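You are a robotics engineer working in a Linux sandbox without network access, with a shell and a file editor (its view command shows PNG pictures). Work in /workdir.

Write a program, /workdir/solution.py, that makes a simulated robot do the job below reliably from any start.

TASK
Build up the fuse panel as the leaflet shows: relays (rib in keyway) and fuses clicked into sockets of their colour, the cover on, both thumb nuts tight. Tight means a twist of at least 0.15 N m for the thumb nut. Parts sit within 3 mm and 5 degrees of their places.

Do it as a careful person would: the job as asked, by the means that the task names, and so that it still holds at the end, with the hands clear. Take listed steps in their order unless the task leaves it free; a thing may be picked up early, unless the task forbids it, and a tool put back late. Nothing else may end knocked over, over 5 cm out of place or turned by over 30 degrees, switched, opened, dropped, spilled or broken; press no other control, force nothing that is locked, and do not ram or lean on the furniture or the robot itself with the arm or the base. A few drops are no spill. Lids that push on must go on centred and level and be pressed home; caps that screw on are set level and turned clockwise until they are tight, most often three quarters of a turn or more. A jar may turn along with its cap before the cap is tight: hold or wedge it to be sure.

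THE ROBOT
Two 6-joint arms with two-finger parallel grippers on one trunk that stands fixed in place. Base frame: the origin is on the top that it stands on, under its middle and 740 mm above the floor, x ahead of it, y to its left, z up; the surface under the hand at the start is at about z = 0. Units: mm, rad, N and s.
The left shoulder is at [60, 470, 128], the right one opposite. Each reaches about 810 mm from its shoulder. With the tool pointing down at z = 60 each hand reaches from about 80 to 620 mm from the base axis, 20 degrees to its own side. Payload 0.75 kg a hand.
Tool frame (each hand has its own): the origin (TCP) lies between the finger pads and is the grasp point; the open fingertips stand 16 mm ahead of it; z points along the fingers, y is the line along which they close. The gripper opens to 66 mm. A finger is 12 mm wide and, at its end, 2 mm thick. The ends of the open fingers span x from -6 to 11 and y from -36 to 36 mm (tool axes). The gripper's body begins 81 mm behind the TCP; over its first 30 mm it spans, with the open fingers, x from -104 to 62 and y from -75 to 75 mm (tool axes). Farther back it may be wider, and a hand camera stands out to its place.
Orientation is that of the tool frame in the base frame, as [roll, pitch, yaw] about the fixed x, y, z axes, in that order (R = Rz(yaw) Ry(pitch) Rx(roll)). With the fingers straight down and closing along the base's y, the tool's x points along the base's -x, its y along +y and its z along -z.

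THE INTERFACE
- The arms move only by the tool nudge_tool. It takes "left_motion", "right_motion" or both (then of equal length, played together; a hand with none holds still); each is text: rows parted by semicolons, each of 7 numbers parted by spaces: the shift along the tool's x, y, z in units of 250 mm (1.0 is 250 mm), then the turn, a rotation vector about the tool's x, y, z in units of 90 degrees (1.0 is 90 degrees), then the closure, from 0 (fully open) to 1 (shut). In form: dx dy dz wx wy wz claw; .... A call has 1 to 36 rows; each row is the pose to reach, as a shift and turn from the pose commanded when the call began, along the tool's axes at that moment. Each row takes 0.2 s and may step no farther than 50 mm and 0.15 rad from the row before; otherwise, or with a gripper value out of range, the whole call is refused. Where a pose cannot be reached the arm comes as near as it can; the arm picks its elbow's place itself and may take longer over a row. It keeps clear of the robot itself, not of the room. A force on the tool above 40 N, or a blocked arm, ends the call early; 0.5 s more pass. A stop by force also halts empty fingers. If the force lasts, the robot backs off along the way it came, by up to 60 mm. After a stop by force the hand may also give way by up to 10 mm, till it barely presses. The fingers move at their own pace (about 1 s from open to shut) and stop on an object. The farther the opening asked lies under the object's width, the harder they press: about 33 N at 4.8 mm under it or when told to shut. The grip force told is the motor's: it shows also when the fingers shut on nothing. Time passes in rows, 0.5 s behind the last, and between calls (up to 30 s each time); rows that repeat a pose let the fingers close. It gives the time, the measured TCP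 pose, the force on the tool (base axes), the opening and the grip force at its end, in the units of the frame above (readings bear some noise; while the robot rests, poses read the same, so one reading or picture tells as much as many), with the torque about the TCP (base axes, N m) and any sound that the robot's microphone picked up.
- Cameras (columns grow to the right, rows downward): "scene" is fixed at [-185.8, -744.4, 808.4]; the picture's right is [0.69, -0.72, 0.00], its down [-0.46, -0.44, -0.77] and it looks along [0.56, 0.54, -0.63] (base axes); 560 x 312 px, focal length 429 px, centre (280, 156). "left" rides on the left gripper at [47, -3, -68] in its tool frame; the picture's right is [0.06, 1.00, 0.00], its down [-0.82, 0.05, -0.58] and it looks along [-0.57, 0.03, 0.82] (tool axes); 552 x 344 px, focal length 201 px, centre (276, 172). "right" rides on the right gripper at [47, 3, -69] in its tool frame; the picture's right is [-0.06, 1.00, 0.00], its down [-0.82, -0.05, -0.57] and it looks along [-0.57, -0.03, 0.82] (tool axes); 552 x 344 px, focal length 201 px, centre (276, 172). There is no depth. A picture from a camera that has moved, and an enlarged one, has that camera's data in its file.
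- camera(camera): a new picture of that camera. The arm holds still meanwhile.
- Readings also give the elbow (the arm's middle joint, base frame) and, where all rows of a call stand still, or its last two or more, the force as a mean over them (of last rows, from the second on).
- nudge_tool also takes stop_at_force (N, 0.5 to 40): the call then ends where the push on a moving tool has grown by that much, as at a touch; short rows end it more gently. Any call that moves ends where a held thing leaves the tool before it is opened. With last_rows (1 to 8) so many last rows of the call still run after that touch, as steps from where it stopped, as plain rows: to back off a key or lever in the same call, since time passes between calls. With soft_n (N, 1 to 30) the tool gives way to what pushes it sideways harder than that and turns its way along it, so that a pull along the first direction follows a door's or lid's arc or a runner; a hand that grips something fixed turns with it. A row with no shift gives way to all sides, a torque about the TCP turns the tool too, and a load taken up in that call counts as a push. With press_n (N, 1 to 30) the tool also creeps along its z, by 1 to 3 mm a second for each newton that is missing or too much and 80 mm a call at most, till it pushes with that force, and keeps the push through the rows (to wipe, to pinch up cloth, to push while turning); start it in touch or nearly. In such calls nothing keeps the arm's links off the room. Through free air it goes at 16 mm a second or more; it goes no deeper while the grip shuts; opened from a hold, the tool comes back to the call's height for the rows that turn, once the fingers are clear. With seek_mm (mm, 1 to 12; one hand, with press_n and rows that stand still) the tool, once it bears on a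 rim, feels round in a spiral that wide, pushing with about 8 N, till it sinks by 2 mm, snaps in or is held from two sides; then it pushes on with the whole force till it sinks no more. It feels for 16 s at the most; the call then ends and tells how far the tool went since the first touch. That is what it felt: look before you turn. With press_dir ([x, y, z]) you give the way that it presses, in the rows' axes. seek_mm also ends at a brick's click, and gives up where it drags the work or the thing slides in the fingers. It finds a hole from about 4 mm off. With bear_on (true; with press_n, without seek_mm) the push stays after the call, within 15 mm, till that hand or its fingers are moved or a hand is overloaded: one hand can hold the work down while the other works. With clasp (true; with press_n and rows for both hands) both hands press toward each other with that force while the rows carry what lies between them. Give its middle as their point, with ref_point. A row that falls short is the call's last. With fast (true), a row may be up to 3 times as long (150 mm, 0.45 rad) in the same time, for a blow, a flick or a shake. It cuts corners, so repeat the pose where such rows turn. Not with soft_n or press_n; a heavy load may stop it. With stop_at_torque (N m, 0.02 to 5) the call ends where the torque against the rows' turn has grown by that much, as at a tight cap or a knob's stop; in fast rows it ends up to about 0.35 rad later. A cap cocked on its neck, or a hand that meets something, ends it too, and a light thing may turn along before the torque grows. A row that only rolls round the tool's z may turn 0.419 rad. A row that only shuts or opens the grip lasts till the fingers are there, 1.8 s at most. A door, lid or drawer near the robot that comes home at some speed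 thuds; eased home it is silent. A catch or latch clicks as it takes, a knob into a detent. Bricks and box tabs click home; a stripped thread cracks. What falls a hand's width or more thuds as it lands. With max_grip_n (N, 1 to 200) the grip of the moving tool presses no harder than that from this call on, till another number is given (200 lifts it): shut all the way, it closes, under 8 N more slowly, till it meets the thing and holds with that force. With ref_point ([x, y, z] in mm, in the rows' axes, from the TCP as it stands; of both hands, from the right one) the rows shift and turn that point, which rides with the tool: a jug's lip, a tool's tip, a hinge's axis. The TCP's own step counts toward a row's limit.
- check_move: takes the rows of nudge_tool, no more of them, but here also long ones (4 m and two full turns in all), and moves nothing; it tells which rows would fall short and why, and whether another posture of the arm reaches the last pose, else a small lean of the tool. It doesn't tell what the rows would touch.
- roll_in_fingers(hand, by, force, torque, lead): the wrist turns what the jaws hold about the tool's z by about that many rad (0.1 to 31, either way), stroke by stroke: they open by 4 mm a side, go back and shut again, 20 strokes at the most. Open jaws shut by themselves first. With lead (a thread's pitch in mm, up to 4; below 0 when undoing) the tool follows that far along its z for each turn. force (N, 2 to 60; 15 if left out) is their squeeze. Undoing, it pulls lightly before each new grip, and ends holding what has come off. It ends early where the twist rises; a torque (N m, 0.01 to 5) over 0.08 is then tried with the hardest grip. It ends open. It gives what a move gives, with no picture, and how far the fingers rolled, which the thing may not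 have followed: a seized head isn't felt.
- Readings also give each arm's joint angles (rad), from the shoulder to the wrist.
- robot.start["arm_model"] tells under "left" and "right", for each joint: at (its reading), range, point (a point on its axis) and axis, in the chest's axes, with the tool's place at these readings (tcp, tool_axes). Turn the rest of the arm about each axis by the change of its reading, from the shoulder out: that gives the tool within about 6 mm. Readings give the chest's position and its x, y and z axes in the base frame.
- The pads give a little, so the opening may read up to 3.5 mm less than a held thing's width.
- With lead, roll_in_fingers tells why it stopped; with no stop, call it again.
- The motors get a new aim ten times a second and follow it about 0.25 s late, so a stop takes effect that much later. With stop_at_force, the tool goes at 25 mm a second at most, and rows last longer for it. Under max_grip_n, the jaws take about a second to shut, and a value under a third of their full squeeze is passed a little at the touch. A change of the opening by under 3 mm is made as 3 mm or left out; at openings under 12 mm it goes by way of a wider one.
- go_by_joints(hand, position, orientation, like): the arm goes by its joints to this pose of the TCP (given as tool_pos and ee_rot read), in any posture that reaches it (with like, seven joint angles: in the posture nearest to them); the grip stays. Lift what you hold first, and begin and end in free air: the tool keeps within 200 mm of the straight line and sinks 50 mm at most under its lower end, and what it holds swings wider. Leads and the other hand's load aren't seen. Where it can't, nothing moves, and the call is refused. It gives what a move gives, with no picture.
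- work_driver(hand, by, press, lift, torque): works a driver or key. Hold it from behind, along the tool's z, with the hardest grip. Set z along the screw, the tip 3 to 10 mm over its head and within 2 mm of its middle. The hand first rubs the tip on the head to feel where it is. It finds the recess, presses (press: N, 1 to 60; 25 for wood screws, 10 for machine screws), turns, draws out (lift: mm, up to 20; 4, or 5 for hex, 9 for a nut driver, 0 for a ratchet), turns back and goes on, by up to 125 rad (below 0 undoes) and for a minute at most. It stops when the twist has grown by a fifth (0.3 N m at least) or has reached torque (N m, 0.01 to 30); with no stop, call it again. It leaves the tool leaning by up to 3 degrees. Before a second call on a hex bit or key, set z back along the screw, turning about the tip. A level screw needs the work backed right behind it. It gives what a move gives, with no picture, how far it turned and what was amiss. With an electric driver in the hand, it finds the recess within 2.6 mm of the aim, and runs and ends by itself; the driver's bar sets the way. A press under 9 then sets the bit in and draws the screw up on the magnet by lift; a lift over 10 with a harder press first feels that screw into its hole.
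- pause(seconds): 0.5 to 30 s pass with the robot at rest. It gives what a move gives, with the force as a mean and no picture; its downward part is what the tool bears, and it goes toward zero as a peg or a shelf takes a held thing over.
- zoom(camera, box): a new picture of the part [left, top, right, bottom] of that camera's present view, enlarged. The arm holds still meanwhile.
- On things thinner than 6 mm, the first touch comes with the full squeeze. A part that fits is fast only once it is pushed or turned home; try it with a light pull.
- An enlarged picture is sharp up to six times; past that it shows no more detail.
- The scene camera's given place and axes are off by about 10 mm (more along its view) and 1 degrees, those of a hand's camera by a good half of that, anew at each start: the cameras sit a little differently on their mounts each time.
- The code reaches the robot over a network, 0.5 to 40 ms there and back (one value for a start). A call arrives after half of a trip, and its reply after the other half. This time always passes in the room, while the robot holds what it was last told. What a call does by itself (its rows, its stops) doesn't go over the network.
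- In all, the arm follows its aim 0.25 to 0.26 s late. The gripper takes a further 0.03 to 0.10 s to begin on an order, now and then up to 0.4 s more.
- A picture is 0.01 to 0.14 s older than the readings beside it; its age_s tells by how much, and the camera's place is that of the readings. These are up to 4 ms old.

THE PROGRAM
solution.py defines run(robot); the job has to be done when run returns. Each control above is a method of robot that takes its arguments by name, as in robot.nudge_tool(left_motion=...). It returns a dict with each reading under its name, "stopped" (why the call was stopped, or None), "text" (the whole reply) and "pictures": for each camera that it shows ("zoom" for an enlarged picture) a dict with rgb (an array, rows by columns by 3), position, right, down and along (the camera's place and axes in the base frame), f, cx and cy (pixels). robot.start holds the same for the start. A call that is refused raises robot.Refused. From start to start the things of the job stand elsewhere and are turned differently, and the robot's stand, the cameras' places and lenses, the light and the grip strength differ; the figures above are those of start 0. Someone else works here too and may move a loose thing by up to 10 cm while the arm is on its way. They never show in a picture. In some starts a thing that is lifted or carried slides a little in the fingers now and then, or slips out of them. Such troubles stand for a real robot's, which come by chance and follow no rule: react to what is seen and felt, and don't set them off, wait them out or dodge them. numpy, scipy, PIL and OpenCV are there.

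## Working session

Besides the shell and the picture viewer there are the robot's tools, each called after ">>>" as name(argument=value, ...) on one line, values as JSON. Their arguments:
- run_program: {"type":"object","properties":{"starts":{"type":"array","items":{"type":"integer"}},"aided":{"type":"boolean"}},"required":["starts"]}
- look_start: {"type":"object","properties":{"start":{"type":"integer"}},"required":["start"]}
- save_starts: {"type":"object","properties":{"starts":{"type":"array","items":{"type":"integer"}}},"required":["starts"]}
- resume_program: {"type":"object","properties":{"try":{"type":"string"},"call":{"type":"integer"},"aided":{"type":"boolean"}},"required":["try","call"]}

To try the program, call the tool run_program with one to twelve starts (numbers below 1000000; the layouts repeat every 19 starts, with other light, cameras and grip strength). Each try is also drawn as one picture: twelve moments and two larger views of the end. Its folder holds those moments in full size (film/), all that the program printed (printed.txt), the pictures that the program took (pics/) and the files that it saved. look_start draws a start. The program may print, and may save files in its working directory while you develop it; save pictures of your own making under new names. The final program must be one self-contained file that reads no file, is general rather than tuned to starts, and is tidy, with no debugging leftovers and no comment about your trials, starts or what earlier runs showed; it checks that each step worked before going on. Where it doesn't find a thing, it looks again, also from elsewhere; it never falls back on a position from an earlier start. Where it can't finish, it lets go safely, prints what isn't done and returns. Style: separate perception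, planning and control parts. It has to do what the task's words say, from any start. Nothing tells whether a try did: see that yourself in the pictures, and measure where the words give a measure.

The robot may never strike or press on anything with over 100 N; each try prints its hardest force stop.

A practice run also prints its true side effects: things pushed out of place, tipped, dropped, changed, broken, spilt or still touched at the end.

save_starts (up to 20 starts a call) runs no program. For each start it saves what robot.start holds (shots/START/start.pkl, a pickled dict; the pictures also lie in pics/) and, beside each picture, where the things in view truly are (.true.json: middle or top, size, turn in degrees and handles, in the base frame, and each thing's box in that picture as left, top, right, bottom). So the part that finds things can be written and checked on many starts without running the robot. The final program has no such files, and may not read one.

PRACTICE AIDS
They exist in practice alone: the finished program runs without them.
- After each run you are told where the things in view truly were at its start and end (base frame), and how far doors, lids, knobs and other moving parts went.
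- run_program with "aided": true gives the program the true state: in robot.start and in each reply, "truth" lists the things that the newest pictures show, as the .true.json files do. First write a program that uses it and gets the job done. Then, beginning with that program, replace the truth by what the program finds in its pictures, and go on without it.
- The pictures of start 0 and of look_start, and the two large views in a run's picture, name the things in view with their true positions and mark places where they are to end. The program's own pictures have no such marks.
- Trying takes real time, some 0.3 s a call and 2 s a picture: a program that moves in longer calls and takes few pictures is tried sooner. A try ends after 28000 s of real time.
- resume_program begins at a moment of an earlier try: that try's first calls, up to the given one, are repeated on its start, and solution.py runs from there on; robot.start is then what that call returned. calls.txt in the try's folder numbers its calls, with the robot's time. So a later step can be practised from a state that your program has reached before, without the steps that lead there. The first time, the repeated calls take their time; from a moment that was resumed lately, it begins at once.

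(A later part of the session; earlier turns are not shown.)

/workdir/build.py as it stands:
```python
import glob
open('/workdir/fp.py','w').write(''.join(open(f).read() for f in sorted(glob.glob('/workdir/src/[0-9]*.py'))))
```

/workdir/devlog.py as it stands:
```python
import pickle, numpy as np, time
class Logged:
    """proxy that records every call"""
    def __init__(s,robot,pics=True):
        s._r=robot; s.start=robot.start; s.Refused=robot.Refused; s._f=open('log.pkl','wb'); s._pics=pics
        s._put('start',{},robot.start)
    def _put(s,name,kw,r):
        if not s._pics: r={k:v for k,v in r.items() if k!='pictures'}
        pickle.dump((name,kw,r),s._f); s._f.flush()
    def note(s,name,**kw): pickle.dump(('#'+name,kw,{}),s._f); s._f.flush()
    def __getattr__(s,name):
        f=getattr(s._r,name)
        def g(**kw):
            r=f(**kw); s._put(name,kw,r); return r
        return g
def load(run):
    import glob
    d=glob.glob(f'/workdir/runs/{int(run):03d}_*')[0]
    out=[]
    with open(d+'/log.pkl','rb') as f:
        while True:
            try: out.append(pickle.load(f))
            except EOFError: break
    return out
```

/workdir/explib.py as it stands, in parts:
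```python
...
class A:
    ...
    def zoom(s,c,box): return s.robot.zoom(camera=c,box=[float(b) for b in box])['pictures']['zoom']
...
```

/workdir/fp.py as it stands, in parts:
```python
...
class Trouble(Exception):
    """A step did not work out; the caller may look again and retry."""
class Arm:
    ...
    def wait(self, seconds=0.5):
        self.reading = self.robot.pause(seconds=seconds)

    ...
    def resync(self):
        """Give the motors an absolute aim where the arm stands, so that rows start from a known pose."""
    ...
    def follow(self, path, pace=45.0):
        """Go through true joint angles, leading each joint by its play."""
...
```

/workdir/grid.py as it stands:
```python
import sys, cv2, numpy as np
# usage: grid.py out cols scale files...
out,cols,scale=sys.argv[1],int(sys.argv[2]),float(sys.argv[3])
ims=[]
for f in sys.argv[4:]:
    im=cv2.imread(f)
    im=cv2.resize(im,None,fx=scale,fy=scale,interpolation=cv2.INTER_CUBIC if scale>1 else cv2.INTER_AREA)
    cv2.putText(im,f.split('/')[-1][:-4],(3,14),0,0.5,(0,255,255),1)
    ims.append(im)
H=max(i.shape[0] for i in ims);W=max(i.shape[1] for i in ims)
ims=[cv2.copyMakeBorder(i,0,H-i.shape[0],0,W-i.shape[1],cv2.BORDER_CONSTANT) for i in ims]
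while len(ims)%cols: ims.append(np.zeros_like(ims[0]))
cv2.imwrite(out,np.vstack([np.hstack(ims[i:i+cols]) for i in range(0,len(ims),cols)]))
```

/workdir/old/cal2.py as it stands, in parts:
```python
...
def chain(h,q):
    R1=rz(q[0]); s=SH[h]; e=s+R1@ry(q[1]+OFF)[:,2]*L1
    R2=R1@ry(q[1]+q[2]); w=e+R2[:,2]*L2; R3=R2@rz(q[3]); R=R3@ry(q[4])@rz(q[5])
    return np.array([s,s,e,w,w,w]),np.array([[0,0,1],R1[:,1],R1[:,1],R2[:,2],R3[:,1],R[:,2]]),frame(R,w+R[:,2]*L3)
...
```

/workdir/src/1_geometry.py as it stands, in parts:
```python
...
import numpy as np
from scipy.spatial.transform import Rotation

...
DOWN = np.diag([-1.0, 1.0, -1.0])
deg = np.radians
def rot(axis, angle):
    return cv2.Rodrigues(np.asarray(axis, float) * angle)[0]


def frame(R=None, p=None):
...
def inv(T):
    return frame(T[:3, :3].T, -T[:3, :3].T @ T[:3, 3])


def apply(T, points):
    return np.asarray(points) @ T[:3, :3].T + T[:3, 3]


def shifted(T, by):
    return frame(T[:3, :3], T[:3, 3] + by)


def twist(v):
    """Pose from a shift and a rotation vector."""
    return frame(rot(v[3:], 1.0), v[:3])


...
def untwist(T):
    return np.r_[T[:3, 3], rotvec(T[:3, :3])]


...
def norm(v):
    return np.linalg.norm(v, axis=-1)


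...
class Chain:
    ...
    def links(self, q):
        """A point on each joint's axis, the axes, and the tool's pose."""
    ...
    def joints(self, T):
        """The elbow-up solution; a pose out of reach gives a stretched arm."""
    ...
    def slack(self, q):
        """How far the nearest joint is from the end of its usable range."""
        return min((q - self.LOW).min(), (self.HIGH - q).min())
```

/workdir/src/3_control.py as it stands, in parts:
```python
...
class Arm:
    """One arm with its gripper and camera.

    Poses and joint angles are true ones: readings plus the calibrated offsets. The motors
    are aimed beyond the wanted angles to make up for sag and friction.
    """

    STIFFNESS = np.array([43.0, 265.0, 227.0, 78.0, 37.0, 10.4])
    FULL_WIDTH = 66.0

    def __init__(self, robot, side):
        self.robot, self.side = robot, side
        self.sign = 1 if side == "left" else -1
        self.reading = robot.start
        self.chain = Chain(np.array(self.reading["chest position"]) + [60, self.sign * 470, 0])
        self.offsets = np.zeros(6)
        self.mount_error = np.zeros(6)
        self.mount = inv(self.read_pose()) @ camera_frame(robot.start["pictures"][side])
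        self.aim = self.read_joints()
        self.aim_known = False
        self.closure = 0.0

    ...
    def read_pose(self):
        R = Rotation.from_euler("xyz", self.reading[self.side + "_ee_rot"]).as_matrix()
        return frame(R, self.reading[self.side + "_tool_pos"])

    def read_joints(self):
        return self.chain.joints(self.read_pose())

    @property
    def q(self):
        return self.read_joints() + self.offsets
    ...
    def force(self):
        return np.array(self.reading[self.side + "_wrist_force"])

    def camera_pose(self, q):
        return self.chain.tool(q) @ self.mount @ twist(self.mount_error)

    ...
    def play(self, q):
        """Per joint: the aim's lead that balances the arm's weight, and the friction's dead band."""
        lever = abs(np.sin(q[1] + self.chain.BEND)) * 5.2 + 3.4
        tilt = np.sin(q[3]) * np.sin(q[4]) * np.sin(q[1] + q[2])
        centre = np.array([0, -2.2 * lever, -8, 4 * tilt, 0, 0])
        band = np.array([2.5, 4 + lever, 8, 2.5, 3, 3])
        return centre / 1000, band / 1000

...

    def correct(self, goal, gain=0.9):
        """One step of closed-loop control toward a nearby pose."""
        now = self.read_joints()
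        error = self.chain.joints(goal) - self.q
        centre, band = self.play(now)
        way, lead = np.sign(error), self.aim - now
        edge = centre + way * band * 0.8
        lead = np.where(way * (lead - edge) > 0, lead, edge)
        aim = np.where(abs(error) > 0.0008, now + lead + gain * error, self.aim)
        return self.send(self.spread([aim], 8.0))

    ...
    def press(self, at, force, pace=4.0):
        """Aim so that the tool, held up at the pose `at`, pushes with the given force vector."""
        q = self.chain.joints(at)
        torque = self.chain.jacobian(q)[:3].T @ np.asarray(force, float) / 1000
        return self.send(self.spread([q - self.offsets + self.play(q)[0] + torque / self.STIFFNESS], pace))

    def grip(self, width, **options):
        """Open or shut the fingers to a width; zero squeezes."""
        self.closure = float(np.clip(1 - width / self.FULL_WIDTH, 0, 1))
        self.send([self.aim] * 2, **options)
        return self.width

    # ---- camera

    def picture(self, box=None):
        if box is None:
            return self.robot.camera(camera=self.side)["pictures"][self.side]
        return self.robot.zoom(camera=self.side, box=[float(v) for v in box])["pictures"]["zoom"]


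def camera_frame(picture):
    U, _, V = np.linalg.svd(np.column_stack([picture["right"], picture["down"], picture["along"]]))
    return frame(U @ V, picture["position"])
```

View /workdir/tmp/g.png

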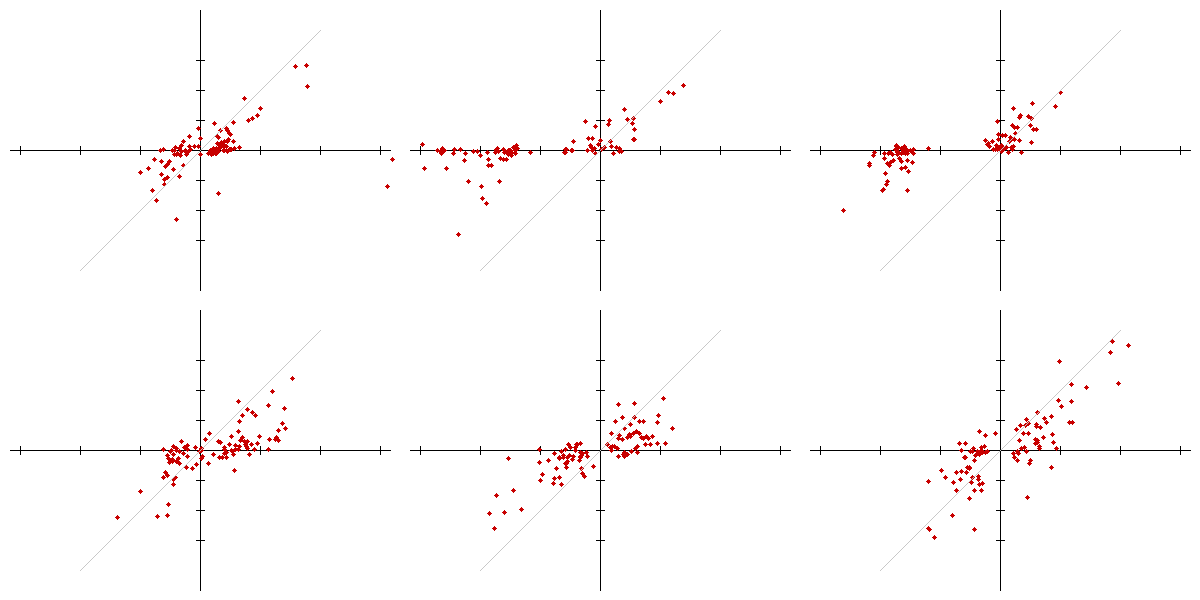

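```bash
cd /workdir
cat > src/2_shapes.py <<'E'


# ======================================================================================
# Shapes of the things
# ======================================================================================

# The panel's frame lies in the middle of its top face, x toward the relays, y to the left.
PANEL_HEIGHT = 34.0
PANEL_HALF = np.array([74.0, 135.0])
STUDS = np.array([[0.0, -124.6, 0.0], [0.0, 124.6, 0.0]])
POST_HEIGHT, STUD_HEIGHT = 30.0, 42.0

# Rows in the leaflet's order: kind, x of the sockets, x of the labels, pitch, label size, colours.
ROWS = (
    ("relay", 41.3, 16.83, 44.4, (11.22, 38.3), ("blue", "white", "purple", "white", "blue")),
    ("fuse", -10.4, -23.84, 37.0, (10.3, 31.5), ("blue", "orange", "yellow", "red", "yellow", "green")),
    ("fuse", -48.5, -61.96, 37.0, (10.3, 31.5), ("green", "red", "green", "yellow", "blue", "orange")),
)

# Shares of red, green and blue once the picture is balanced on the table top.
HUES = {"blue": (0.14, 0.29, 0.56), "purple": (0.31, 0.23, 0.45), "yellow": (0.52, 0.44, 0.04),
        "red": (0.71, 0.15, 0.13), "orange": (0.61, 0.30, 0.09), "green": (0.15, 0.57, 0.28),
        "white": (0.33, 0.35, 0.32), "table": (0.29, 0.395, 0.315)}


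class Box:
    def __init__(self, low, high, pose=np.eye(4)):
        low, high = np.array(low, float), np.array(high, float)
        self.pose = pose @ frame(p=(low + high) / 2)
        self.half = (high - low) / 2

    def at(self, pose):
        return Box(-self.half, self.half, pose @ self.pose)

    def corners(self, grown=0.0):
        return apply(self.pose, np.array(list(itertools.product((-1, 1), repeat=3))) * (self.half + grown))

    def skin(self, step):
        """Points all over the surface."""
        axes = [np.linspace(-h, h, int(np.ceil(2 * h / step)) + 1) for h in self.half]
        points = np.stack(np.meshgrid(*axes), -1).reshape(-1, 3)
        return apply(self.pose, points[(abs(points) >= self.half - 1e-6).any(1)])


class Socket:
    def __init__(self, row, index):
        self.kind, x, label_x, pitch, label_size, colours = ROWS[row]
        self.row, self.colour = row, colours[index]
        y = (index - (len(colours) - 1) / 2) * pitch
        self.place = np.array([x, y, 0.0])
        self.label = np.array([label_x, y, 0.0])
        self.label_half = np.array(label_size) / 2
        self.filled = False

    def __str__(self):
        return f"{self.colour} {self.kind} in row {self.row + 1}"


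def all_sockets():
    return [Socket(row, index) for row in range(len(ROWS)) for index in range(len(ROWS[row][-1]))]


def finger_sections(width):
    """Corners of one finger's cross-sections, from the tip back, in the tool's frame."""
    sections = []
    for back in (0, 3, 6, 10, 14, 19, 25, 32, 40, 50, 60, 71, 84, 97):
        low, high = max(-5.5 - 0.42 * back, -29), min(8.5 + 0.2 * back, 29)
        inner, outer = width / 2 + 0.08 * back, width / 2 + min(2.5 + 0.42 * back, 38)
        sections.append([[x, y, 16 - back] for x in (low, (low + high) / 2, high) for y in (inner, outer)])
    return np.array(sections)


HAND_BODY = (Box((-22, -75, -110), (22, 75, -81)), Box((35, -12, -105), (65, 12, -80)),
             Box((-110, -22, -150), (-55, 22, -98)), Box((-55, -38, -200), (35, 38, -110)))
HAND_SKIN = np.vstack([box.skin(16) for box in HAND_BODY])


def hand_points(width):
    """Points on the gripper, each with the room it should keep from other things."""
    finger = finger_sections(width).reshape(-1, 3)
    points = np.vstack([finger, finger * [1, -1, 1], HAND_SKIN])
    return points, np.clip((16 - points[:, 2]) * 0.04, 0, 4)
E
python3 - <<'E'
import re
s=open('/workdir/src/3_control.py').read()
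s=s.replace('''    def read_joints(self):
        return self.chain.joints(self.read_pose())
''','''    def read_joints(self):
        signs = [-self.sign, 1, 1, -self.sign, 1, -self.sign]
        told = np.delete(self.reading[self.side + "_joint angles"], 2) * signs
        return (told + self.chain.joints(self.read_pose())) / 2
''')
s=s.replace("centre = np.array([0, -2.2 * lever, -8, 4 * tilt, 0, 0])","centre = np.array([0, -2.3 * lever, -9, 4 * tilt, 0, 0])")
s=s.replace("band = np.array([2.5, 4 + lever, 8, 2.5, 3, 3])","band = np.array([2.5, 3.5 + lever, 7, 3, 3, 2])")
s=s.replace("def correct(self, goal, gain=0.9):","def correct(self, goal, gain=0.7):")
s=s.replace("aim = np.where(abs(error) > 0.0008, now + lead + gain * error, self.aim)","aim = np.where(abs(error) > self.CLOSE_ENOUGH, now + lead + gain * error, self.aim)")
s=s.replace("    FULL_WIDTH = 66.0\n","    CLOSE_ENOUGH = np.array([0.7, 0.8, 1.0, 2.0, 2.0, 4.0]) / 1000\n    FULL_WIDTH = 66.0\n")
s=s[:s.index("    # ---- camera")]+'''    # ---- camera

    def view(self, points=None, margin=0.0):
        """A picture of the hand camera, enlarged to the given points plus a margin (mm) if there are any."""
        if points is None:
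            picture = self.robot.camera(camera=self.side)["pictures"][self.side]
        else:
            box = self.lens.box_around(apply(inv(self.camera_pose(self.q)), points), margin)
            picture = self.robot.zoom(camera=self.side, box=box)["pictures"]["zoom"]
        read = self.chain.joints(camera_frame(picture) @ inv(self.mount))
        view = View(picture, self.camera_pose(read + self.offsets), self.gains)
        view.read, view.tool, view.width = read, self.chain.tool(read + self.offsets), self.width
        return view
'''
s=s.replace('''        self.aim = self.read_joints()
''','''        self.gains = table_gains(robot.start["pictures"][side]["rgb"])
        self.lens = View(robot.start["pictures"][side], np.eye(4), self.gains)
        self.aim = self.read_joints()
''')
open('/workdir/src/3_control.py','w').write(s)
E
cat > src/4_perception.py <<'E'


# ======================================================================================
# Perception
# ======================================================================================

def camera_frame(picture):
    U, _, V = np.linalg.svd(np.column_stack([picture["right"], picture["down"], picture["along"]]))
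    return frame(U @ V, picture["position"])


def chroma(rgb):
    return (rgb + 2) / (rgb.sum(-1, keepdims=True) + 6)


def table_gains(rgb):
    """Channel gains that give the green table top its reference hue."""
    rgb = rgb.astype(np.float32)
    shares = chroma(rgb)
    red, green, blue = np.moveaxis(shares, -1, 0)
    table = (green > red + 0.04) & (green > blue) & (red > 0.22) & (rgb.sum(-1) > 200)
    if table.sum() < 500:
        return np.ones(3, np.float32)
    return (HUES["table"] / np.median(shares[table], 0)).astype(np.float32)


def likeness(rgb, colour):
    """How well each pixel matches a colour, from 0 to 1."""
    distance = norm(chroma(rgb) - np.float32(HUES[colour]))
    if colour == "white":
        return np.clip(1.5 - distance / 0.05, 0, 1) * np.clip((rgb.min(-1) - 100) / 50, 0, 1)
    reach = 0.07 if colour == "purple" else 0.11
    return np.clip(1.6 - distance / reach, 0, 1) * np.clip((rgb.max(-1) - 40) / 40, 0, 1)


def sample(image, uv):
    uv = uv.astype(np.float32)
    return cv2.remap(image, uv[..., 0], uv[..., 1], cv2.INTER_LINEAR, borderMode=cv2.BORDER_REPLICATE)


class View:
    """A colour-balanced picture and the pinhole camera that took it."""

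    def __init__(self, picture, pose, gains):
        self.rgb = picture["rgb"].astype(np.float32) * gains
        self.f = picture["f"]
        self.centre = np.array([picture["cx"], picture["cy"]]) - 0.5
        self.size = np.array(self.rgb.shape[1::-1])
        self.pose = pose

    @property
    def eye(self):
        return self.pose[:3, 3]

    def depth(self, points):
        return (points - self.eye) @ self.pose[:3, 2]

    def pixels(self, points):
        local = apply(inv(self.pose), points)
        return self.centre + self.f * local[..., :2] / np.maximum(local[..., 2:], 1e-3)

    def holds(self, uv, border=0):
        return ((uv >= border) & (uv <= self.size - 1 - border)).all(-1)

    def rays(self, uv):
        slope = (np.asarray(uv, float) - self.centre) / self.f
        return np.concatenate([slope, np.ones_like(slope[..., :1])], -1) @ self.pose[:3, :3].T

    def on_level(self, uv, height):
        rays = self.rays(uv)
        return self.eye + rays * (height - self.eye[2]) / np.minimum(rays[..., 2:], -1e-3)

    def box_around(self, points, margin):
        """The part of the picture, of the picture's own shape, that holds the points."""
        uv = np.atleast_2d(self.pixels(points))
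        pad = margin * self.f / max(np.mean(self.depth(points)), 20)
        low, high = np.clip(uv.min(0) - pad, 0, self.size), np.clip(uv.max(0) + pad, 0, self.size)
        span = self.size * np.clip(((high - low) / self.size).max(), 1 / 6, 1)
        corner = np.clip((low + high - span) / 2, 0, self.size - span)
        return [float(v) for v in (*corner, *(corner + span))]


# ---- fitting an outline to the edges in pictures

def find_steps(image, uv, outward, reach):
    """Along each outward normal: the offset and the height of the nearest strong fall in the image."""
    span = int(np.ceil(reach.max())) + 3
    t = np.arange(-span, span + 1.0)
    along = outward[:, None, ::-1] * [1, -1]
    line = uv[:, None] + t[None, :, None] * outward[:, None]
    profile = sum(sample(image, line + side * along) for side in (-1.2, 0, 1.2)) / 3
    fall = (profile[:, :-4] + 2 * profile[:, 1:-3] - 2 * profile[:, 3:-1] - profile[:, 4:]) / 3
    t = t[2:-2]
    peak = np.zeros(fall.shape, bool)
    peak[:, 1:-1] = (fall[:, 1:-1] >= fall[:, :-2]) & (fall[:, 1:-1] > fall[:, 2:])
    merit = fall * peak * np.exp(-0.5 * (t / reach[:, None]) ** 2) * (abs(t) <= reach[:, None])
    best, rows = np.clip(merit.argmax(1), 1, len(t) - 2), np.arange(len(uv))
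    a, b, c = fall[rows, best - 1], fall[rows, best], fall[rows, best + 1]
    offset = t[best] + np.clip(0.5 * (a - c) / np.minimum(a - 2 * b + c, -1e-6), -0.5, 0.5)
    return offset, np.where(merit[rows, best] > 0, b, 0)


def edge_planes(view, image, pose, outline, reach, least):
    """Matches outline points to edges. Gives the points, their planes through the eye, and how many were tried."""
    points, tangents, outward = outline
    placed = apply(pose, points)
    uv = view.pixels(placed)
    along = view.pixels(apply(pose, points + 0.1 * tangents)) - uv
    normal = along[:, ::-1] * [1, -1] / (norm(along)[:, None] + 1e-9)
    out = view.pixels(apply(pose, points + 0.1 * outward)) - uv
    normal *= np.where((out * normal).sum(1) < 0, -1, 1)[:, None]
    seen = view.holds(uv, 3) & (view.depth(placed) > 20)
    if not seen.any():
        return np.zeros((0, 3)), np.zeros((0, 4)), 0
    points, uv, normal = points[seen], uv[seen], normal[seen]
    offset, height = find_steps(image, uv, normal, np.clip(reach * view.f / view.depth(placed[seen]), 2, 60))
    edge = uv + offset[:, None] * normal
    planes = np.c_[normal, -((edge - view.centre) * normal).sum(1) / view.f] @ view.pose[:3, :3].T
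    planes /= norm(planes)[:, None]
    found = height > least
    return points[found], np.c_[planes, -planes @ view.eye][found], int(seen.sum())


class Fit:
    """The pose near `guess` at which an outline lies on the edges of one or more pictures.

    layers are pairs of a view and an image whose value falls outward across the outline;
    outline(view, pose) gives points, tangents and outward directions in the thing's frame;
    prior is the information that holds the pose at the guess.
    """

    def __init__(self, layers, outline, guess, reaches, prior, least):
        pose = guess.copy()
        for reach in reaches:
            found = [edge_planes(view, image, pose, outline(view, pose), reach, least) for view, image in layers]
            points, planes = np.vstack([f[0] for f in found]), np.vstack([f[1] for f in found])
            for round_ in range(4):
                miss = (apply(pose, points) * planes[:, :3]).sum(1) + planes[:, 3]
                local = planes[:, :3] @ pose[:3, :3]
                J = np.c_[local, np.cross(points, local)]
                scale = max(0.15, reach / 2 / (1 + round_))
                weight = 1 / (1 + (miss / scale) ** 2) ** 2 / max(scale, 0.3) ** 2
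                self.information = (J * weight[:, None]).T @ J
                pull = J.T @ (weight * miss) + prior @ untwist(inv(guess) @ pose)
                pose = pose @ twist(-np.linalg.solve(self.information + prior, pull))
        self.pose = pose
        self.matched = int((abs(miss) < max(0.4, 0.6 * reaches[-1])).sum())
        self.share = self.matched / max(sum(f[2] for f in found), 1)


# ---- the panel

def label_outline():
    rows = []
    for socket in all_sockets():
        a, b = socket.label_half
        for side in (-1, 1):
            rows += [(socket.label + [side * a, u * b, 0], Y, side * X) for u in np.linspace(-0.85, 0.85, 8)]
            rows += [(socket.label + [u * a, side * b, 0], X, side * Y) for u in np.linspace(-0.6, 0.6, 4)]
    return tuple(np.array(column) for column in zip(*rows))


LABEL_OUTLINE = label_outline()


def search_panel(view, guess, span, turns):
    """A rough pose of the panel, from the pattern of its coloured labels within span of the guess."""
    cell, sockets = 2.0, all_sockets()
    half = np.array([160, 160]) + span
    grid = np.stack(np.meshgrid(*[np.arange(-h, h + 1, cell) for h in half], [0], indexing="ij"), -1)[:, :, 0]
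    uv = view.pixels(apply(guess, grid))
    flat = sample(view.rgb, uv) * view.holds(uv)[..., None]
    maps = {}
    for colour in {socket.colour for socket in sockets}:
        patch = cv2.blur(likeness(flat, colour), (13, 4))
        maps[colour] = patch - np.maximum(np.roll(patch, 6, 0), np.roll(patch, -6, 0))
    labels, n = np.array([socket.label for socket in sockets]), int(span / cell)
    best, cells = -np.inf, None
    for turn, scale in itertools.product(turns, (0.85, 0.92, 1.0, 1.08, 1.16)):
        index = np.round((scale * (labels @ rot(Z, turn).T)[:, :2] + half) / cell).astype(int)
        score = sum(maps[s.colour][i - n:i + n + 1, j - n:j + n + 1] for (i, j), s in zip(index, sockets))
        if score.max() > best:
            best, cells = score.max(), index + np.unravel_index(score.argmax(), score.shape) - n
    model, seen = [], []
    for (i, j), socket in zip(cells, sockets):
        window = np.s_[max(i - 4, 0):i + 5, max(j - 6, 0):j + 7]
        patch = maps[socket.colour][window]
        if patch.max() > 0.35:
            weight = np.clip(patch - 0.7 * patch.max(), 0, None)[..., None]
            model.append(socket.label)
            seen.append(view.pixels(apply(guess, (weight * grid[window]).sum((0, 1)) / weight.sum())))
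    if len(model) < 7:
        return None
    model, seen = np.array(model), np.array(seen)
    size = view.depth(guess[:3, 3]) / view.f

    def miss(v):
        off = (view.pixels(apply(guess @ twist(v), model)) - seen) * size
        return np.r_[off.ravel(), v * [0.005, 0.005, 0.1, 15, 15, 3]]

    start = np.r_[(cells * cell - half - labels[:, :2]).mean(0), 0, 0, 0, 0]
    return guess @ twist(least_squares(miss, start, loss="soft_l1").x)


def fit_labels(views, guess, reaches):
    layers = [(view, np.minimum(2 * view.rgb.max(2) - view.rgb.min(2), 255)) for view in views]
    return Fit(layers, lambda view, pose: LABEL_OUTLINE, guess, reaches, np.eye(6) * 1e-4, 25)


class Calibration:
    """Solves for both arms' joint offsets and camera mounts, and the panel's place, from label fits."""

    SPREAD = np.r_[[0.04] * 6, [7.0] * 3, [0.012] * 3]
    NOISE = np.diag(np.r_[[0.3] * 3, [0.0015] * 3] ** 2)

    def __init__(self, arms):
        self.arms, self.records, self.place = list(arms), [], None

    @property
    def panel(self):
        return frame(rot(Z, self.place[2]), [self.place[0], self.place[1], PANEL_HEIGHT])

    def add(self, arm, view, fit):
        if self.place is None:
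            self.place = np.r_[fit.pose[:2, 3], np.arctan2(fit.pose[1, 0], fit.pose[0, 0])]
        spread = 8 * np.linalg.inv(fit.information + np.eye(6) * 1e-4) + self.NOISE
        self.records.append((arm, view.read, inv(view.pose) @ fit.pose, np.linalg.inv(spread)))
        for patience in (3000, 300, 30, 12):
            self.improve(patience)

    def improve(self, patience):
        """One Gauss-Newton step; records that miss by much more than patience (chi square) count little."""
        state = np.r_[self.place, *[np.r_[arm.offsets, arm.mount_error] for arm in self.arms]]
        prior = np.r_[0, 0, 0, np.tile(self.SPREAD ** -2, len(self.arms))]
        normal, pull = np.diag(prior + 1e-9), prior * state
        panel = self.panel
        R, origin = panel[:3, :3], panel[:3, 3]
        for arm, read, seen, information in self.records:
            points, axes, tool = arm.chain.links(read + arm.offsets)
            camera = tool @ arm.mount @ twist(arm.mount_error)
            miss = untwist(inv(camera @ seen) @ panel)
            own = camera[:3, :3].T
            J = np.zeros((len(state), 6))
            J[0, :3], J[1, :3], J[2, 3:] = X, Y, Z
            first = 3 + 12 * self.arms.index(arm)
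            J[first:first + 12] = -np.vstack([np.c_[np.cross(axes, origin - points), axes], np.c_[own, 0 * own],
                                              np.c_[np.cross(own, origin - camera[:3, 3]), own]])
            J = np.c_[J[:, :3] @ R, J[:, 3:] @ R]
            weight = information / (1 + miss @ information @ miss / patience)
            normal, pull = normal + J @ weight @ J.T, pull + J @ weight @ miss
        state -= np.linalg.solve(normal, pull)
        self.place = state[:3]
        for k, arm in enumerate(self.arms):
            arm.offsets, arm.mount_error = state[3 + 12 * k:9 + 12 * k], state[9 + 12 * k:15 + 12 * k]
E
sed -i 's/^from scipy.spatial.transform import Rotation/from scipy.optimize import least_squares\nfrom scipy.spatial.transform import Rotation/' src/1_geometry.py
cat > src/6_planning.py <<'E'


# ======================================================================================
# Planning
# ======================================================================================

class Obstacles:
    """Boxes that the arms have to keep clear of."""

    def __init__(self, boxes):
        self.boxes = list(boxes)
        self.turns = np.array([box.pose[:3, :3] for box in self.boxes], np.float32)
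        self.centres = np.array([box.pose[:3, 3] for box in self.boxes], np.float32)
        self.halves = np.array([box.half for box in self.boxes], np.float32)
        self.extents = np.einsum("bij,bj->bi", abs(self.turns), self.halves)

    def clearance(self, points, radii=0.0, limit=30.0):
        """The least distance from the balls to a box, at most limit; negative if they overlap."""
        reach = np.max(radii) + limit
        near = ((self.centres + self.extents > points.min(0) - reach)
                & (self.centres - self.extents < points.max(0) + reach)).all(1)
        if not near.any():
            return limit
        local = (points.astype(np.float32) - self.centres[near, None]) @ self.turns[near]
        beyond = abs(local) - self.halves[near, None]
        distance = norm(np.maximum(beyond, 0)) + np.minimum(beyond.max(2), 0)
        return min(float((distance - radii).min()), limit)


def arm_balls(chain, q):
    """Balls that cover the forearm and the wrist."""
    points = chain.links(q)[0]
    return points[2] + np.linspace(0, 1, 8)[:, None] * (points[3] - points[2]), 45.0


def room(chain, q, obstacles, hand, limit=30.0):
    """Clearance of the hand (points and radii) and the forearm from the obstacles and the table."""
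    points, radii = apply(chain.tool(q), hand[0]), hand[1]
    return min(obstacles.clearance(points, radii, limit), float((points[:, 2] - radii).min()) + 1.0,
               obstacles.clearance(*arm_balls(chain, q), limit))


def route(chain, start, goal, obstacles, hand, wanted=22.0):
    """Joint angles to pass through from start to goal, or None. Tight ends may stay as tight as they are."""
    ends = [(chain.tool(q)[:3, 3], min(room(chain, q, obstacles, hand), wanted) - 2) for q in (start, goal)]

    def free(a, b):
        count = int(np.sum(abs(b - a) * [650, 650, 500, 220, 220, 110]) / 25) + 1
        for k in sorted(range(1, count), key=lambda k: -(k & -k)):
            q = a + (b - a) * k / count
            at = chain.tool(q)[:3, 3]
            needed = min(wanted, *(tight + 0.1 * norm(at - end) for end, tight in ends))
            if room(chain, q, obstacles, hand) < needed:
                return False
        return True

    def raised(q, height):
        lifted = chain.joints(shifted(chain.tool(q), height * Z))
        if chain.slack(lifted) > 0 and abs(lifted - q).max() < 1:
            return lifted
        return np.clip(q - np.array([0, height / 450, 0, 0, 0, 0]), chain.LOW, chain.HIGH)

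    paths = [[goal]]
    for height in (50, 110, 190, 280):
        a, b = raised(start, height), raised(goal, height)
        paths += [[a, b, goal]]
    chance = np.random.default_rng(0)
    for height in (30, 80, 160) * 25:
        a, b = raised(start, height), raised(goal, height)
        folded = np.array([chance.uniform(-0.8, 0.1), chance.uniform(0.9, 1.9)])
        c, d = a + chance.uniform(0, 0.5) * (b - a), b + chance.uniform(0, 0.5) * (a - b)
        c[1:3] = d[1:3] = folded
        paths += [[a, c, d, b, goal]]
    for path in paths:
        if all(free(a, b) for a, b in zip([start] + path, path)):
            return path
    return None


def looking_at(arm, point, distance, heading, lean=0.0, aside=0.0):
    """The tool's pose that shows a point in the clear part of the picture, above the fingertips.

    With lean and aside zero the camera sees the point from straight above; heading turns the
    hand about the vertical.
    """
    R = rot(Z, heading) @ DOWN @ rot(X, aside) @ rot(Y, lean + deg(10))
    sight = np.array([-np.sin(deg(10)), 0, np.cos(deg(10))])
    return frame(R, np.asarray(point, float) - R @ (arm.mount[:3, 3] + distance * sight))
E
python3 build.py; python3 -c "
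from fp import *
print(len(hand_points(66)[0]))
import pickle
for s in range(19):
    r=pickle.load(open(f'shots/{s}/start.pkl','rb')); print(s,r['left_tool_pos'],r['right_tool_pos'],r['chest position'],end=' | ')
"
```

```text
584
0 [329.6, 125.7, 242.1] [350.0, -228.1, 243.0] [-0.0, -0.1, 128.0] | 1 [275.2, 85.9, 289.6] [318.7, -150.9, 242.8] [-0.1, -0.0, 128.0] | 2 [322.0, 310.7, 243.6] [288.2, -19.3, 241.7] [0.1, 0.1, 127.9] | 3 [303.2, 180.8, 242.8] [284.8, -45.4, 283.5] [-0.1, 0.0, 127.8] | 4 [320.9, 146.4, 242.8] [271.7, -98.0, 288.1] [0.1, 0.2, 127.8] | 5 [348.4, 230.6, 242.7] [336.8, -103.9, 242.0] [0.1, -0.1, 128.0] | 6 [337.1, 103.8, 242.0] [315.3, -157.6, 242.7] [0.1, -0.1, 128.1] | 7 [300.6, 186.4, 266.1] [348.8, -58.8, 241.2] [0.0, -0.0, 128.2] | 8 [321.1, 145.7, 242.7] [311.9, -165.6, 289.9] [-0.1, -0.1, 127.9] | 9 [336.5, 104.7, 242.1] [325.3, -136.5, 242.4] [0.1, 0.0, 127.9] | 10 [316.4, 156.6, 242.4] [327.5, -131.0, 271.8] [-0.0, 0.1, 128.1] | 11 [271.6, 98.7, 287.3] [397.0, -469.6, 281.3] [-0.0, 0.0, 127.8] | 12 [304.8, 178.4, 263.0] [334.6, -111.1, 242.3] [0.0, -0.0, 128.0] | 13 [274.1, 224.2, 328.7] [346.5, -66.7, 241.0] [0.1, 0.0, 128.0] | 14 [332.7, 117.3, 241.9] [326.1, -134.4, 241.9] [0.0, -0.0, 128.0] | 15 [331.2, 121.3, 264.8] [319.4, -149.9, 265.6] [-0.0, 0.1, 128.2] | 16 [281.1, 215.3, 313.6] [278.3, -74.9, 269.8] [0.2, 0.2, 127.7] | 17 [303.7, 180.8, 243.1] [346.7, -65.8, 241.2] [-0.0, 0.1, 128.0] | 18 [313.2, 163.4, 287.4] [334.1, -113.6, 242.2] [-0.1, 0.1, 128.0] | 
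```

```bash
cd /workdir; python3 - <<'E'
import cv2,numpy as np
ims=[cv2.imread(f'shots/{s}/pics/000_scene.png') for s in range(19)]
ims=[cv2.putText(cv2.resize(i,None,fx=.7,fy=.7,interpolation=cv2.INTER_AREA),str(k),(3,14),0,.5,(0,255,255)) for k,i in enumerate(ims)]+[np.zeros((218,392,3),np.uint8)]
cv2.imwrite('tmp/g.png',np.vstack([np.hstack(ims[i:i+4]) for i in range(0,20,4)]))
E
```

```text
(no output)
```

View /workdir/tmp/g.png

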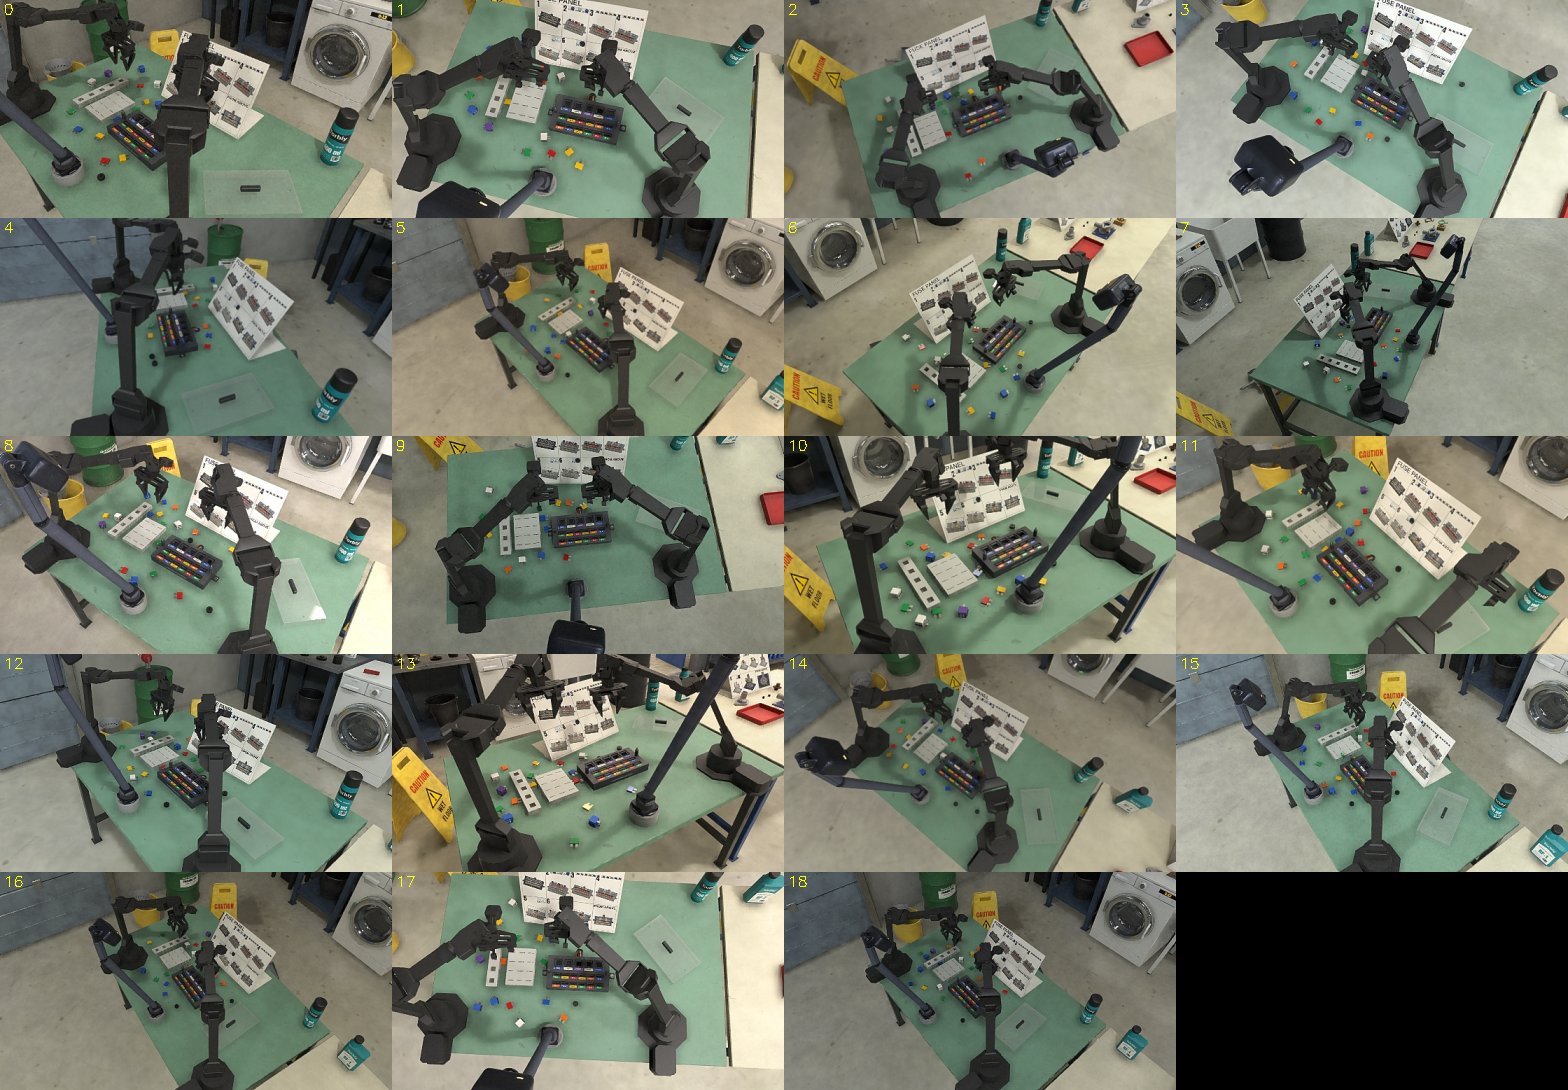

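```bash
cd /workdir; cat >> src/2_shapes.py <<'E'


def robot_boxes():
    """The camera mast at the origin and the arms' bases."""
    lean = frame(rot(Y, deg(-20)), [0, 0, 60])
    boxes = [Box((-48, -48, 0), (48, 48, 75)), Box((-28, -28, 0), (28, 28, 700), lean)]
    for y in (-470, 470):
        for turn in (0, np.pi / 4):
            boxes.append(Box((-102, -102, 0), (102, 102, 25), frame(rot(Z, turn), [60, y, 0])))
            boxes.append(Box((-72, -72, 0), (72, 72, 160), frame(rot(Z, turn), [60, y, 0])))
    return boxes
E
cat > src/8_job.py <<'E'


# ======================================================================================
# The job
# ======================================================================================

class Job:
    def __init__(self, robot):
        self.robot = robot
        self.arms = [Arm(robot, "left"), Arm(robot, "right")]
        self.calibration = Calibration(self.arms)
        self.scene = Scene()
        self.busy = None

    # ---- getting about

    def obstacles(self, arm, without=()):
        other = self.arms[1 - self.arms.index(arm)]
        return Obstacles(self.scene.boxes(without) + arm_boxes(other.chain, other.q))

    def travel(self, arm, q, load=None, without=()):
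        """Take the arm to joint angles by a free route; the other arm is parked first."""
        if self.busy is not arm:
            if self.busy is not None:
                self.park(self.busy)
            self.busy = arm
        for _ in range(3):
            path = route(arm.chain, arm.q, q, self.obstacles(arm, without), hand_points(arm.width, load))
            if path is None:
                raise Trouble("no free way for the arm")
            if not arm.aim_known:
                arm.resync()
            if arm.follow(path):
                return
        raise Trouble("the arm was held up")

    def park(self, arm):
        self.busy = arm
        self.travel(arm, np.array([arm.sign * 0.25, -0.55, 1.75, 0.0, 1.7, 0.0]))
        self.busy = None

    def look_from(self, arm, poses, clearance=25):
        """Go to the first of the poses that is in reach and clear; False if there is none."""
        obstacles, hand = self.obstacles(arm), hand_points(arm.width)
        for pose in poses:
            q = arm.chain.joints(pose)
            if arm.chain.slack(q) > 0 and room(arm.chain, q, obstacles, hand) >= clearance:
                self.travel(arm, q)
                arm.wait()
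                return True
        return False

    # ---- calibration

    def read_labels(self, arm):
        """Fit the panel in the arm's present view and feed the calibration; False if it does not show."""
        wide = arm.view()
        if self.scene.panel is None:
            ahead = wide.on_level(wide.size * [0.5, 0.2], PANEL_HEIGHT)
            guess = search_panel(wide, frame(p=ahead), 160, deg(np.arange(-24, 25, 4)))
        else:
            guess = search_panel(wide, self.scene.panel, 60, deg(np.arange(-9, 10, 3)))
        if guess is None:
            return False
        labels = apply(arm.camera_pose(arm.q) @ inv(wide.pose) @ guess, LABEL_OUTLINE[0])
        close = arm.view(labels[wide.holds(wide.pixels(labels))], 8)
        fit = fit_labels([close], guess, (4, 3, 1.5, 1, 0.6))
        if fit.matched < 200 or fit.share < 0.45:
            return False
        self.calibration.add(arm, close, fit)
        self.scene.panel = self.calibration.panel
        return True

    def calibrate(self):
        for arm in self.arms:
            arm.resync()
        for arm in reversed(self.arms):
            self.park(arm)
        for arm in reversed(self.arms):
            for x, y in ((260, -20), (260, -170), (260, 130), (160, -20), (360, -20)):
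                if self.scene.panel is None:
                    poses = [looking_at(arm, [x, y, PANEL_HEIGHT], far, -arm.sign * deg(turn), aside=arm.sign * deg(side))
                             for far, turn, side in itertools.product((270, 230), (0, 40, 80), (0, 15, 30))]
                    if self.look_from(arm, poses):
                        self.read_labels(arm)
        if self.scene.panel is None:
            raise Trouble("the panel was not found")
        for arm in reversed(self.arms):
            done = 0
            for pose in calibration_poses(arm, self.scene.panel, self.obstacles(arm)):
                done += self.look_from(arm, [pose]) and self.read_labels(arm)
            if done < 5:
                raise Trouble(f"the {arm.side} camera could not be calibrated")
E
cat >> src/6_planning.py <<'E'


def arm_boxes(chain, q):
    """Boxes around an arm that stands still."""
    points, _, tool = chain.links(q)
    boxes = [Box((-110, -78, -230), (68, 78, 18), tool)]
    for a, b in ((points[0], points[2]), (points[2], points[3])):
        along = (b - a) / norm(b - a)
        across = rot(Z, q[0]) @ Y
        pose = frame(np.column_stack([np.cross(across, along), across, along]), a)
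        boxes.append(Box((-60, -50, -40), (60, 50, norm(b - a) + 40), pose))
    return boxes


def calibration_poses(arm, panel, obstacles, count=9):
    """Views of the panel's labels in postures that differ as much as possible."""
    chance, hand, found = np.random.default_rng(1), hand_points(66), []
    for _ in range(500):
        target = apply(panel, [-20, arm.sign * chance.uniform(-10, 50), 0])
        pose = looking_at(arm, target, chance.uniform(170, 300), chance.uniform(-np.pi, np.pi),
                          deg(chance.uniform(-45, 30)), deg(chance.uniform(-25, 25)))
        q = arm.chain.joints(pose)
        if arm.chain.slack(q) > 0.05 and room(arm.chain, q, obstacles, hand) >= 30:
            found.append((q * [2, 2, 2, 1, 1.5, 0.6], pose))
    chosen = found[:1]
    while 0 < len(chosen) < min(count, len(found)):
        chosen.append(max(found, key=lambda one: min(norm(one[0] - other[0]) for other in chosen)))
    return [pose for _, pose in sorted(chosen, key=lambda one: one[0][5])]
E
python3 - <<'E'
s=open('/workdir/src/2_shapes.py').read()
s=s.replace('''def hand_points(width):
    """Points on the gripper, each with the room it should keep from other things."""
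    finger = finger_sections(width).reshape(-1, 3)
    points = np.vstack([finger, finger * [1, -1, 1], HAND_SKIN])
''','''def hand_points(width, load=None):
    """Points on the gripper and on the box it carries, each with the room it should keep from other things."""
    finger = finger_sections(width).reshape(-1, 3)
    points = np.vstack([finger, finger * [1, -1, 1], HAND_SKIN] + ([] if load is None else [load.skin(20)]))
''')
open('/workdir/src/2_shapes.py','w').write(s)
E
cat > src/5_scene.py <<'E'


class Scene:
    def __init__(self):
        self.panel=None
    def boxes(self, without=()):
        return robot_boxes()+[Box((470,-330,0),(700,250,300)),Box((0,-700,0),(700,700,60))]
E
python3 build.py
cat > solution.py <<'E'
import sys; sys.path.insert(0,'/workdir')
from fp import *
from devlog import Logged
import pickle,time
np.set_printoptions(suppress=True,linewidth=200,precision=1,legacy='1.25')
def run(robot):
    t0=time.time()
    job=Job(robot); job.calibrate(); L,R=job.arms
    print('cal',len(job.calibration.records),job.calibration.place*[1,1,57.3],L.reading['time_s'],time.time()-t0)
    for a in job.arms: print(a.offsets*1e3,a.mount_error*[1,1,1,1e3,1e3,1e3])
    out=dict(panel=job.scene.panel,survey=[],close=[],truth={})
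    def tiles(a):
        vs=[]
        for box in ([0,0,552,344],[30,0,306,172],[246,0,522,172]):
            rep=robot.zoom(camera=a.side,box=box); p=rep['pictures']['zoom']
            read=a.chain.joints(camera_frame(p)@inv(a.mount)); v=View(p,a.camera_pose(read+a.offsets),a.gains); v.tool=a.chain.tool(read+a.offsets); v.width=a.width; v.rgb=v.rgb.astype(np.float16); vs.append(v)
            for t in rep.get('truth',[]): out['truth'][tuple(t['centre'])]=t
        return vs
    for a,pts in ((L,[(80,200),(200,130),(340,130),(430,160),(570,300),(600,480),(460,420),(330,420),(210,450)]),(R,[(400,-90),(260,-130),(110,-150),(270,-380),(400,-400),(530,-450)])):
        for x,y in pts:
            ok=job.look_from(a,[looking_at(a,[x,y,0],far,deg(h),deg(l),a.sign*deg(s)) for far in (330,290) for l in (0,-15,-30) for s in (0,15,30) for h in (0,-a.sign*30,a.sign*30)])
            if ok: out['survey'].append(tiles(a))
            else: print('no',x,y)
    out['truth0']=robot.start['truth']
    things=sorted(out['truth'].values(),key=lambda t:-t['centre'][1])
    for t in things:
        c=np.array(t['centre']); a=L if c[1]>-20 else R
        ok=job.look_from(a,[looking_at(a,c,far,deg(h),deg(l),deg(s)) for far in (190,240,300) for l in (0,-15,-30) for s in (0,a.sign*15) for h in (0,-30,30,-60,60,-90,90)],10)
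        if ok:
            vs=[a.view(),a.view(c,150 if 'cover' in t['name'] else 32)]
            for v in vs: v.rgb=v.rgb.astype(np.float16)
            out['close'].append((t,vs))
    print(len(things),len(out['close']),time.time()-t0)
    pickle.dump(out,open('data.pkl','wb'))
E
```

```text
(no output)
```

>>> run_program(starts=[0], aided=true)

```text
start 0: the program crashed; ended at 55 s after 43 calls; force stops 0; side effects: none; picture: runs/010_start0/film.png
truly, at the start (base frame, mm): panel cover middle [345.0, -480.0, 29.0], turned 135.0 degrees; blue relay middle [440.0, 61.0, 14.0], turned -157.0 degrees; white relay middle [333.0, 409.0, 14.0], turned -95.0 degrees; purple relay middle [432.0, 435.0, 14.0], turned 84.0 degrees; white relay middle [546.0, 190.0, 14.0], turned -4.0 degrees; blue relay middle [569.0, 351.0, 14.0], turned 121.0 degrees; yellow blade fuse middle [421.0, 130.0, 5.0], turned 63.0 degrees; red blade fuse middle [489.0, 251.0, 5.0], turned -48.0 degrees; yellow blade fuse middle [168.0, -71.0, 5.0], turned -118.0 degrees; orange blade fuse middle [402.0, -1.0, 5.0], turned -36.0 degrees; blue blade fuse middle [124.0, 177.0, 5.0], turned 108.0 degrees; orange blade fuse middle [407.0, -103.0, 5.0], turned -48.0 degrees; blue blade fuse middle [268.0, 113.0, 9.0], turned -178.0 degrees; yellow blade fuse middle [162.0, 84.0, 5.0], turned 104.0 degrees; green blade fuse middle [162.0, 301.0, 5.0], turned 10.0 degrees; red blade fuse middle [108.0, -37.0, 5.0], turned 121.0 degrees
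truly, at the end (base frame, mm): panel cover middle [345.0, -480.0, 29.0], turned 135.0 degrees; blue relay middle [440.0, 61.0, 14.0], turned -157.0 degrees; white relay middle [333.0, 409.0, 14.0], turned -95.0 degrees; purple relay middle [432.0, 435.0, 14.0], turned 84.0 degrees; white relay middle [546.0, 190.0, 14.0], turned -4.0 degrees; blue relay middle [569.0, 351.0, 14.0], turned 121.0 degrees; green blade fuse middle [462.0, -21.0, 5.0], turned -45.0 degrees; yellow blade fuse middle [421.0, 130.0, 5.0], turned 63.0 degrees; red blade fuse middle [489.0, 251.0, 5.0], turned -48.0 degrees; yellow blade fuse middle [168.0, -71.0, 5.0], turned -118.0 degrees; orange blade fuse middle [402.0, -1.0, 5.0], turned -36.0 degrees; blue blade fuse middle [124.0, 177.0, 5.0], turned 108.0 degrees; orange blade fuse middle [407.0, -103.0, 5.0], turned -48.0 degrees; blue blade fuse middle [268.0, 113.0, 9.0], turned -178.0 degrees; yellow blade fuse middle [162.0, 84.0, 5.0], turned 104.0 degrees; green blade fuse middle [162.0, 301.0, 5.0], turned 10.0 degrees
Traceback (most recent call last):
  File "solution.py", line 8, in run
    job=Job(robot); job.calibrate(); L,R=job.arms
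                    ~~~~~~~~~~~~~^^
  File "/workdir/fp.py", line 863, in calibrate
    raise Trouble(f"the {arm.side} camera could not be calibrated")
fp.Trouble: the left camera could not be calibrated
```

```bash
cd /workdir; wc -l src/*; cat runs/010_start0/calls.txt | cut -c1-60 | tail -22 | tr '\n' ';'; ls runs/010_start0/pics | grep png | tr '\n' ' '; python3 grid.py tmp/g.png 5 .5 $(ls runs/010_start0/pics/*.png | tail -n +4)
```

```text
  118 src/1_geometry.py
   93 src/2_shapes.py
  182 src/3_control.py
  254 src/4_perception.py
    7 src/5_scene.py
  116 src/6_planning.py
   93 src/8_job.py
  863 total
22 33.3 s pause;23 33.3 s camera;24 33.4 s zoom;25 37.6 s nudge_tool;26 38.6 s pause;27 38.6 s camera;28 38.6 s zoom;29 41.2 s nudge_tool;30 42.2 s pause;31 42.2 s camera;32 42.3 s zoom;33 44.5 s nudge_tool;34 45.5 s pause;35 45.5 s camera;36 45.6 s zoom;37 49.5 s nudge_tool;38 50.5 s pause;39 50.5 s camera;40 50.5 s zoom;41 53.7 s nudge_tool;42 54.8 s pause;43 54.8 s camera;000_left.png 000_right.png 000_scene.png 008_right.png 009_zoom.png 014_right.png 015_zoom.png 019_right.png 020_zoom.png 024_right.png 025_zoom.png 028_right.png 029_zoom.png 033_right.png 034_zoom.png 037_right.png 038_zoom.png 042_right.png 043_zoom.png 047_right.png 048_zoom.png 051_right.png 
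```

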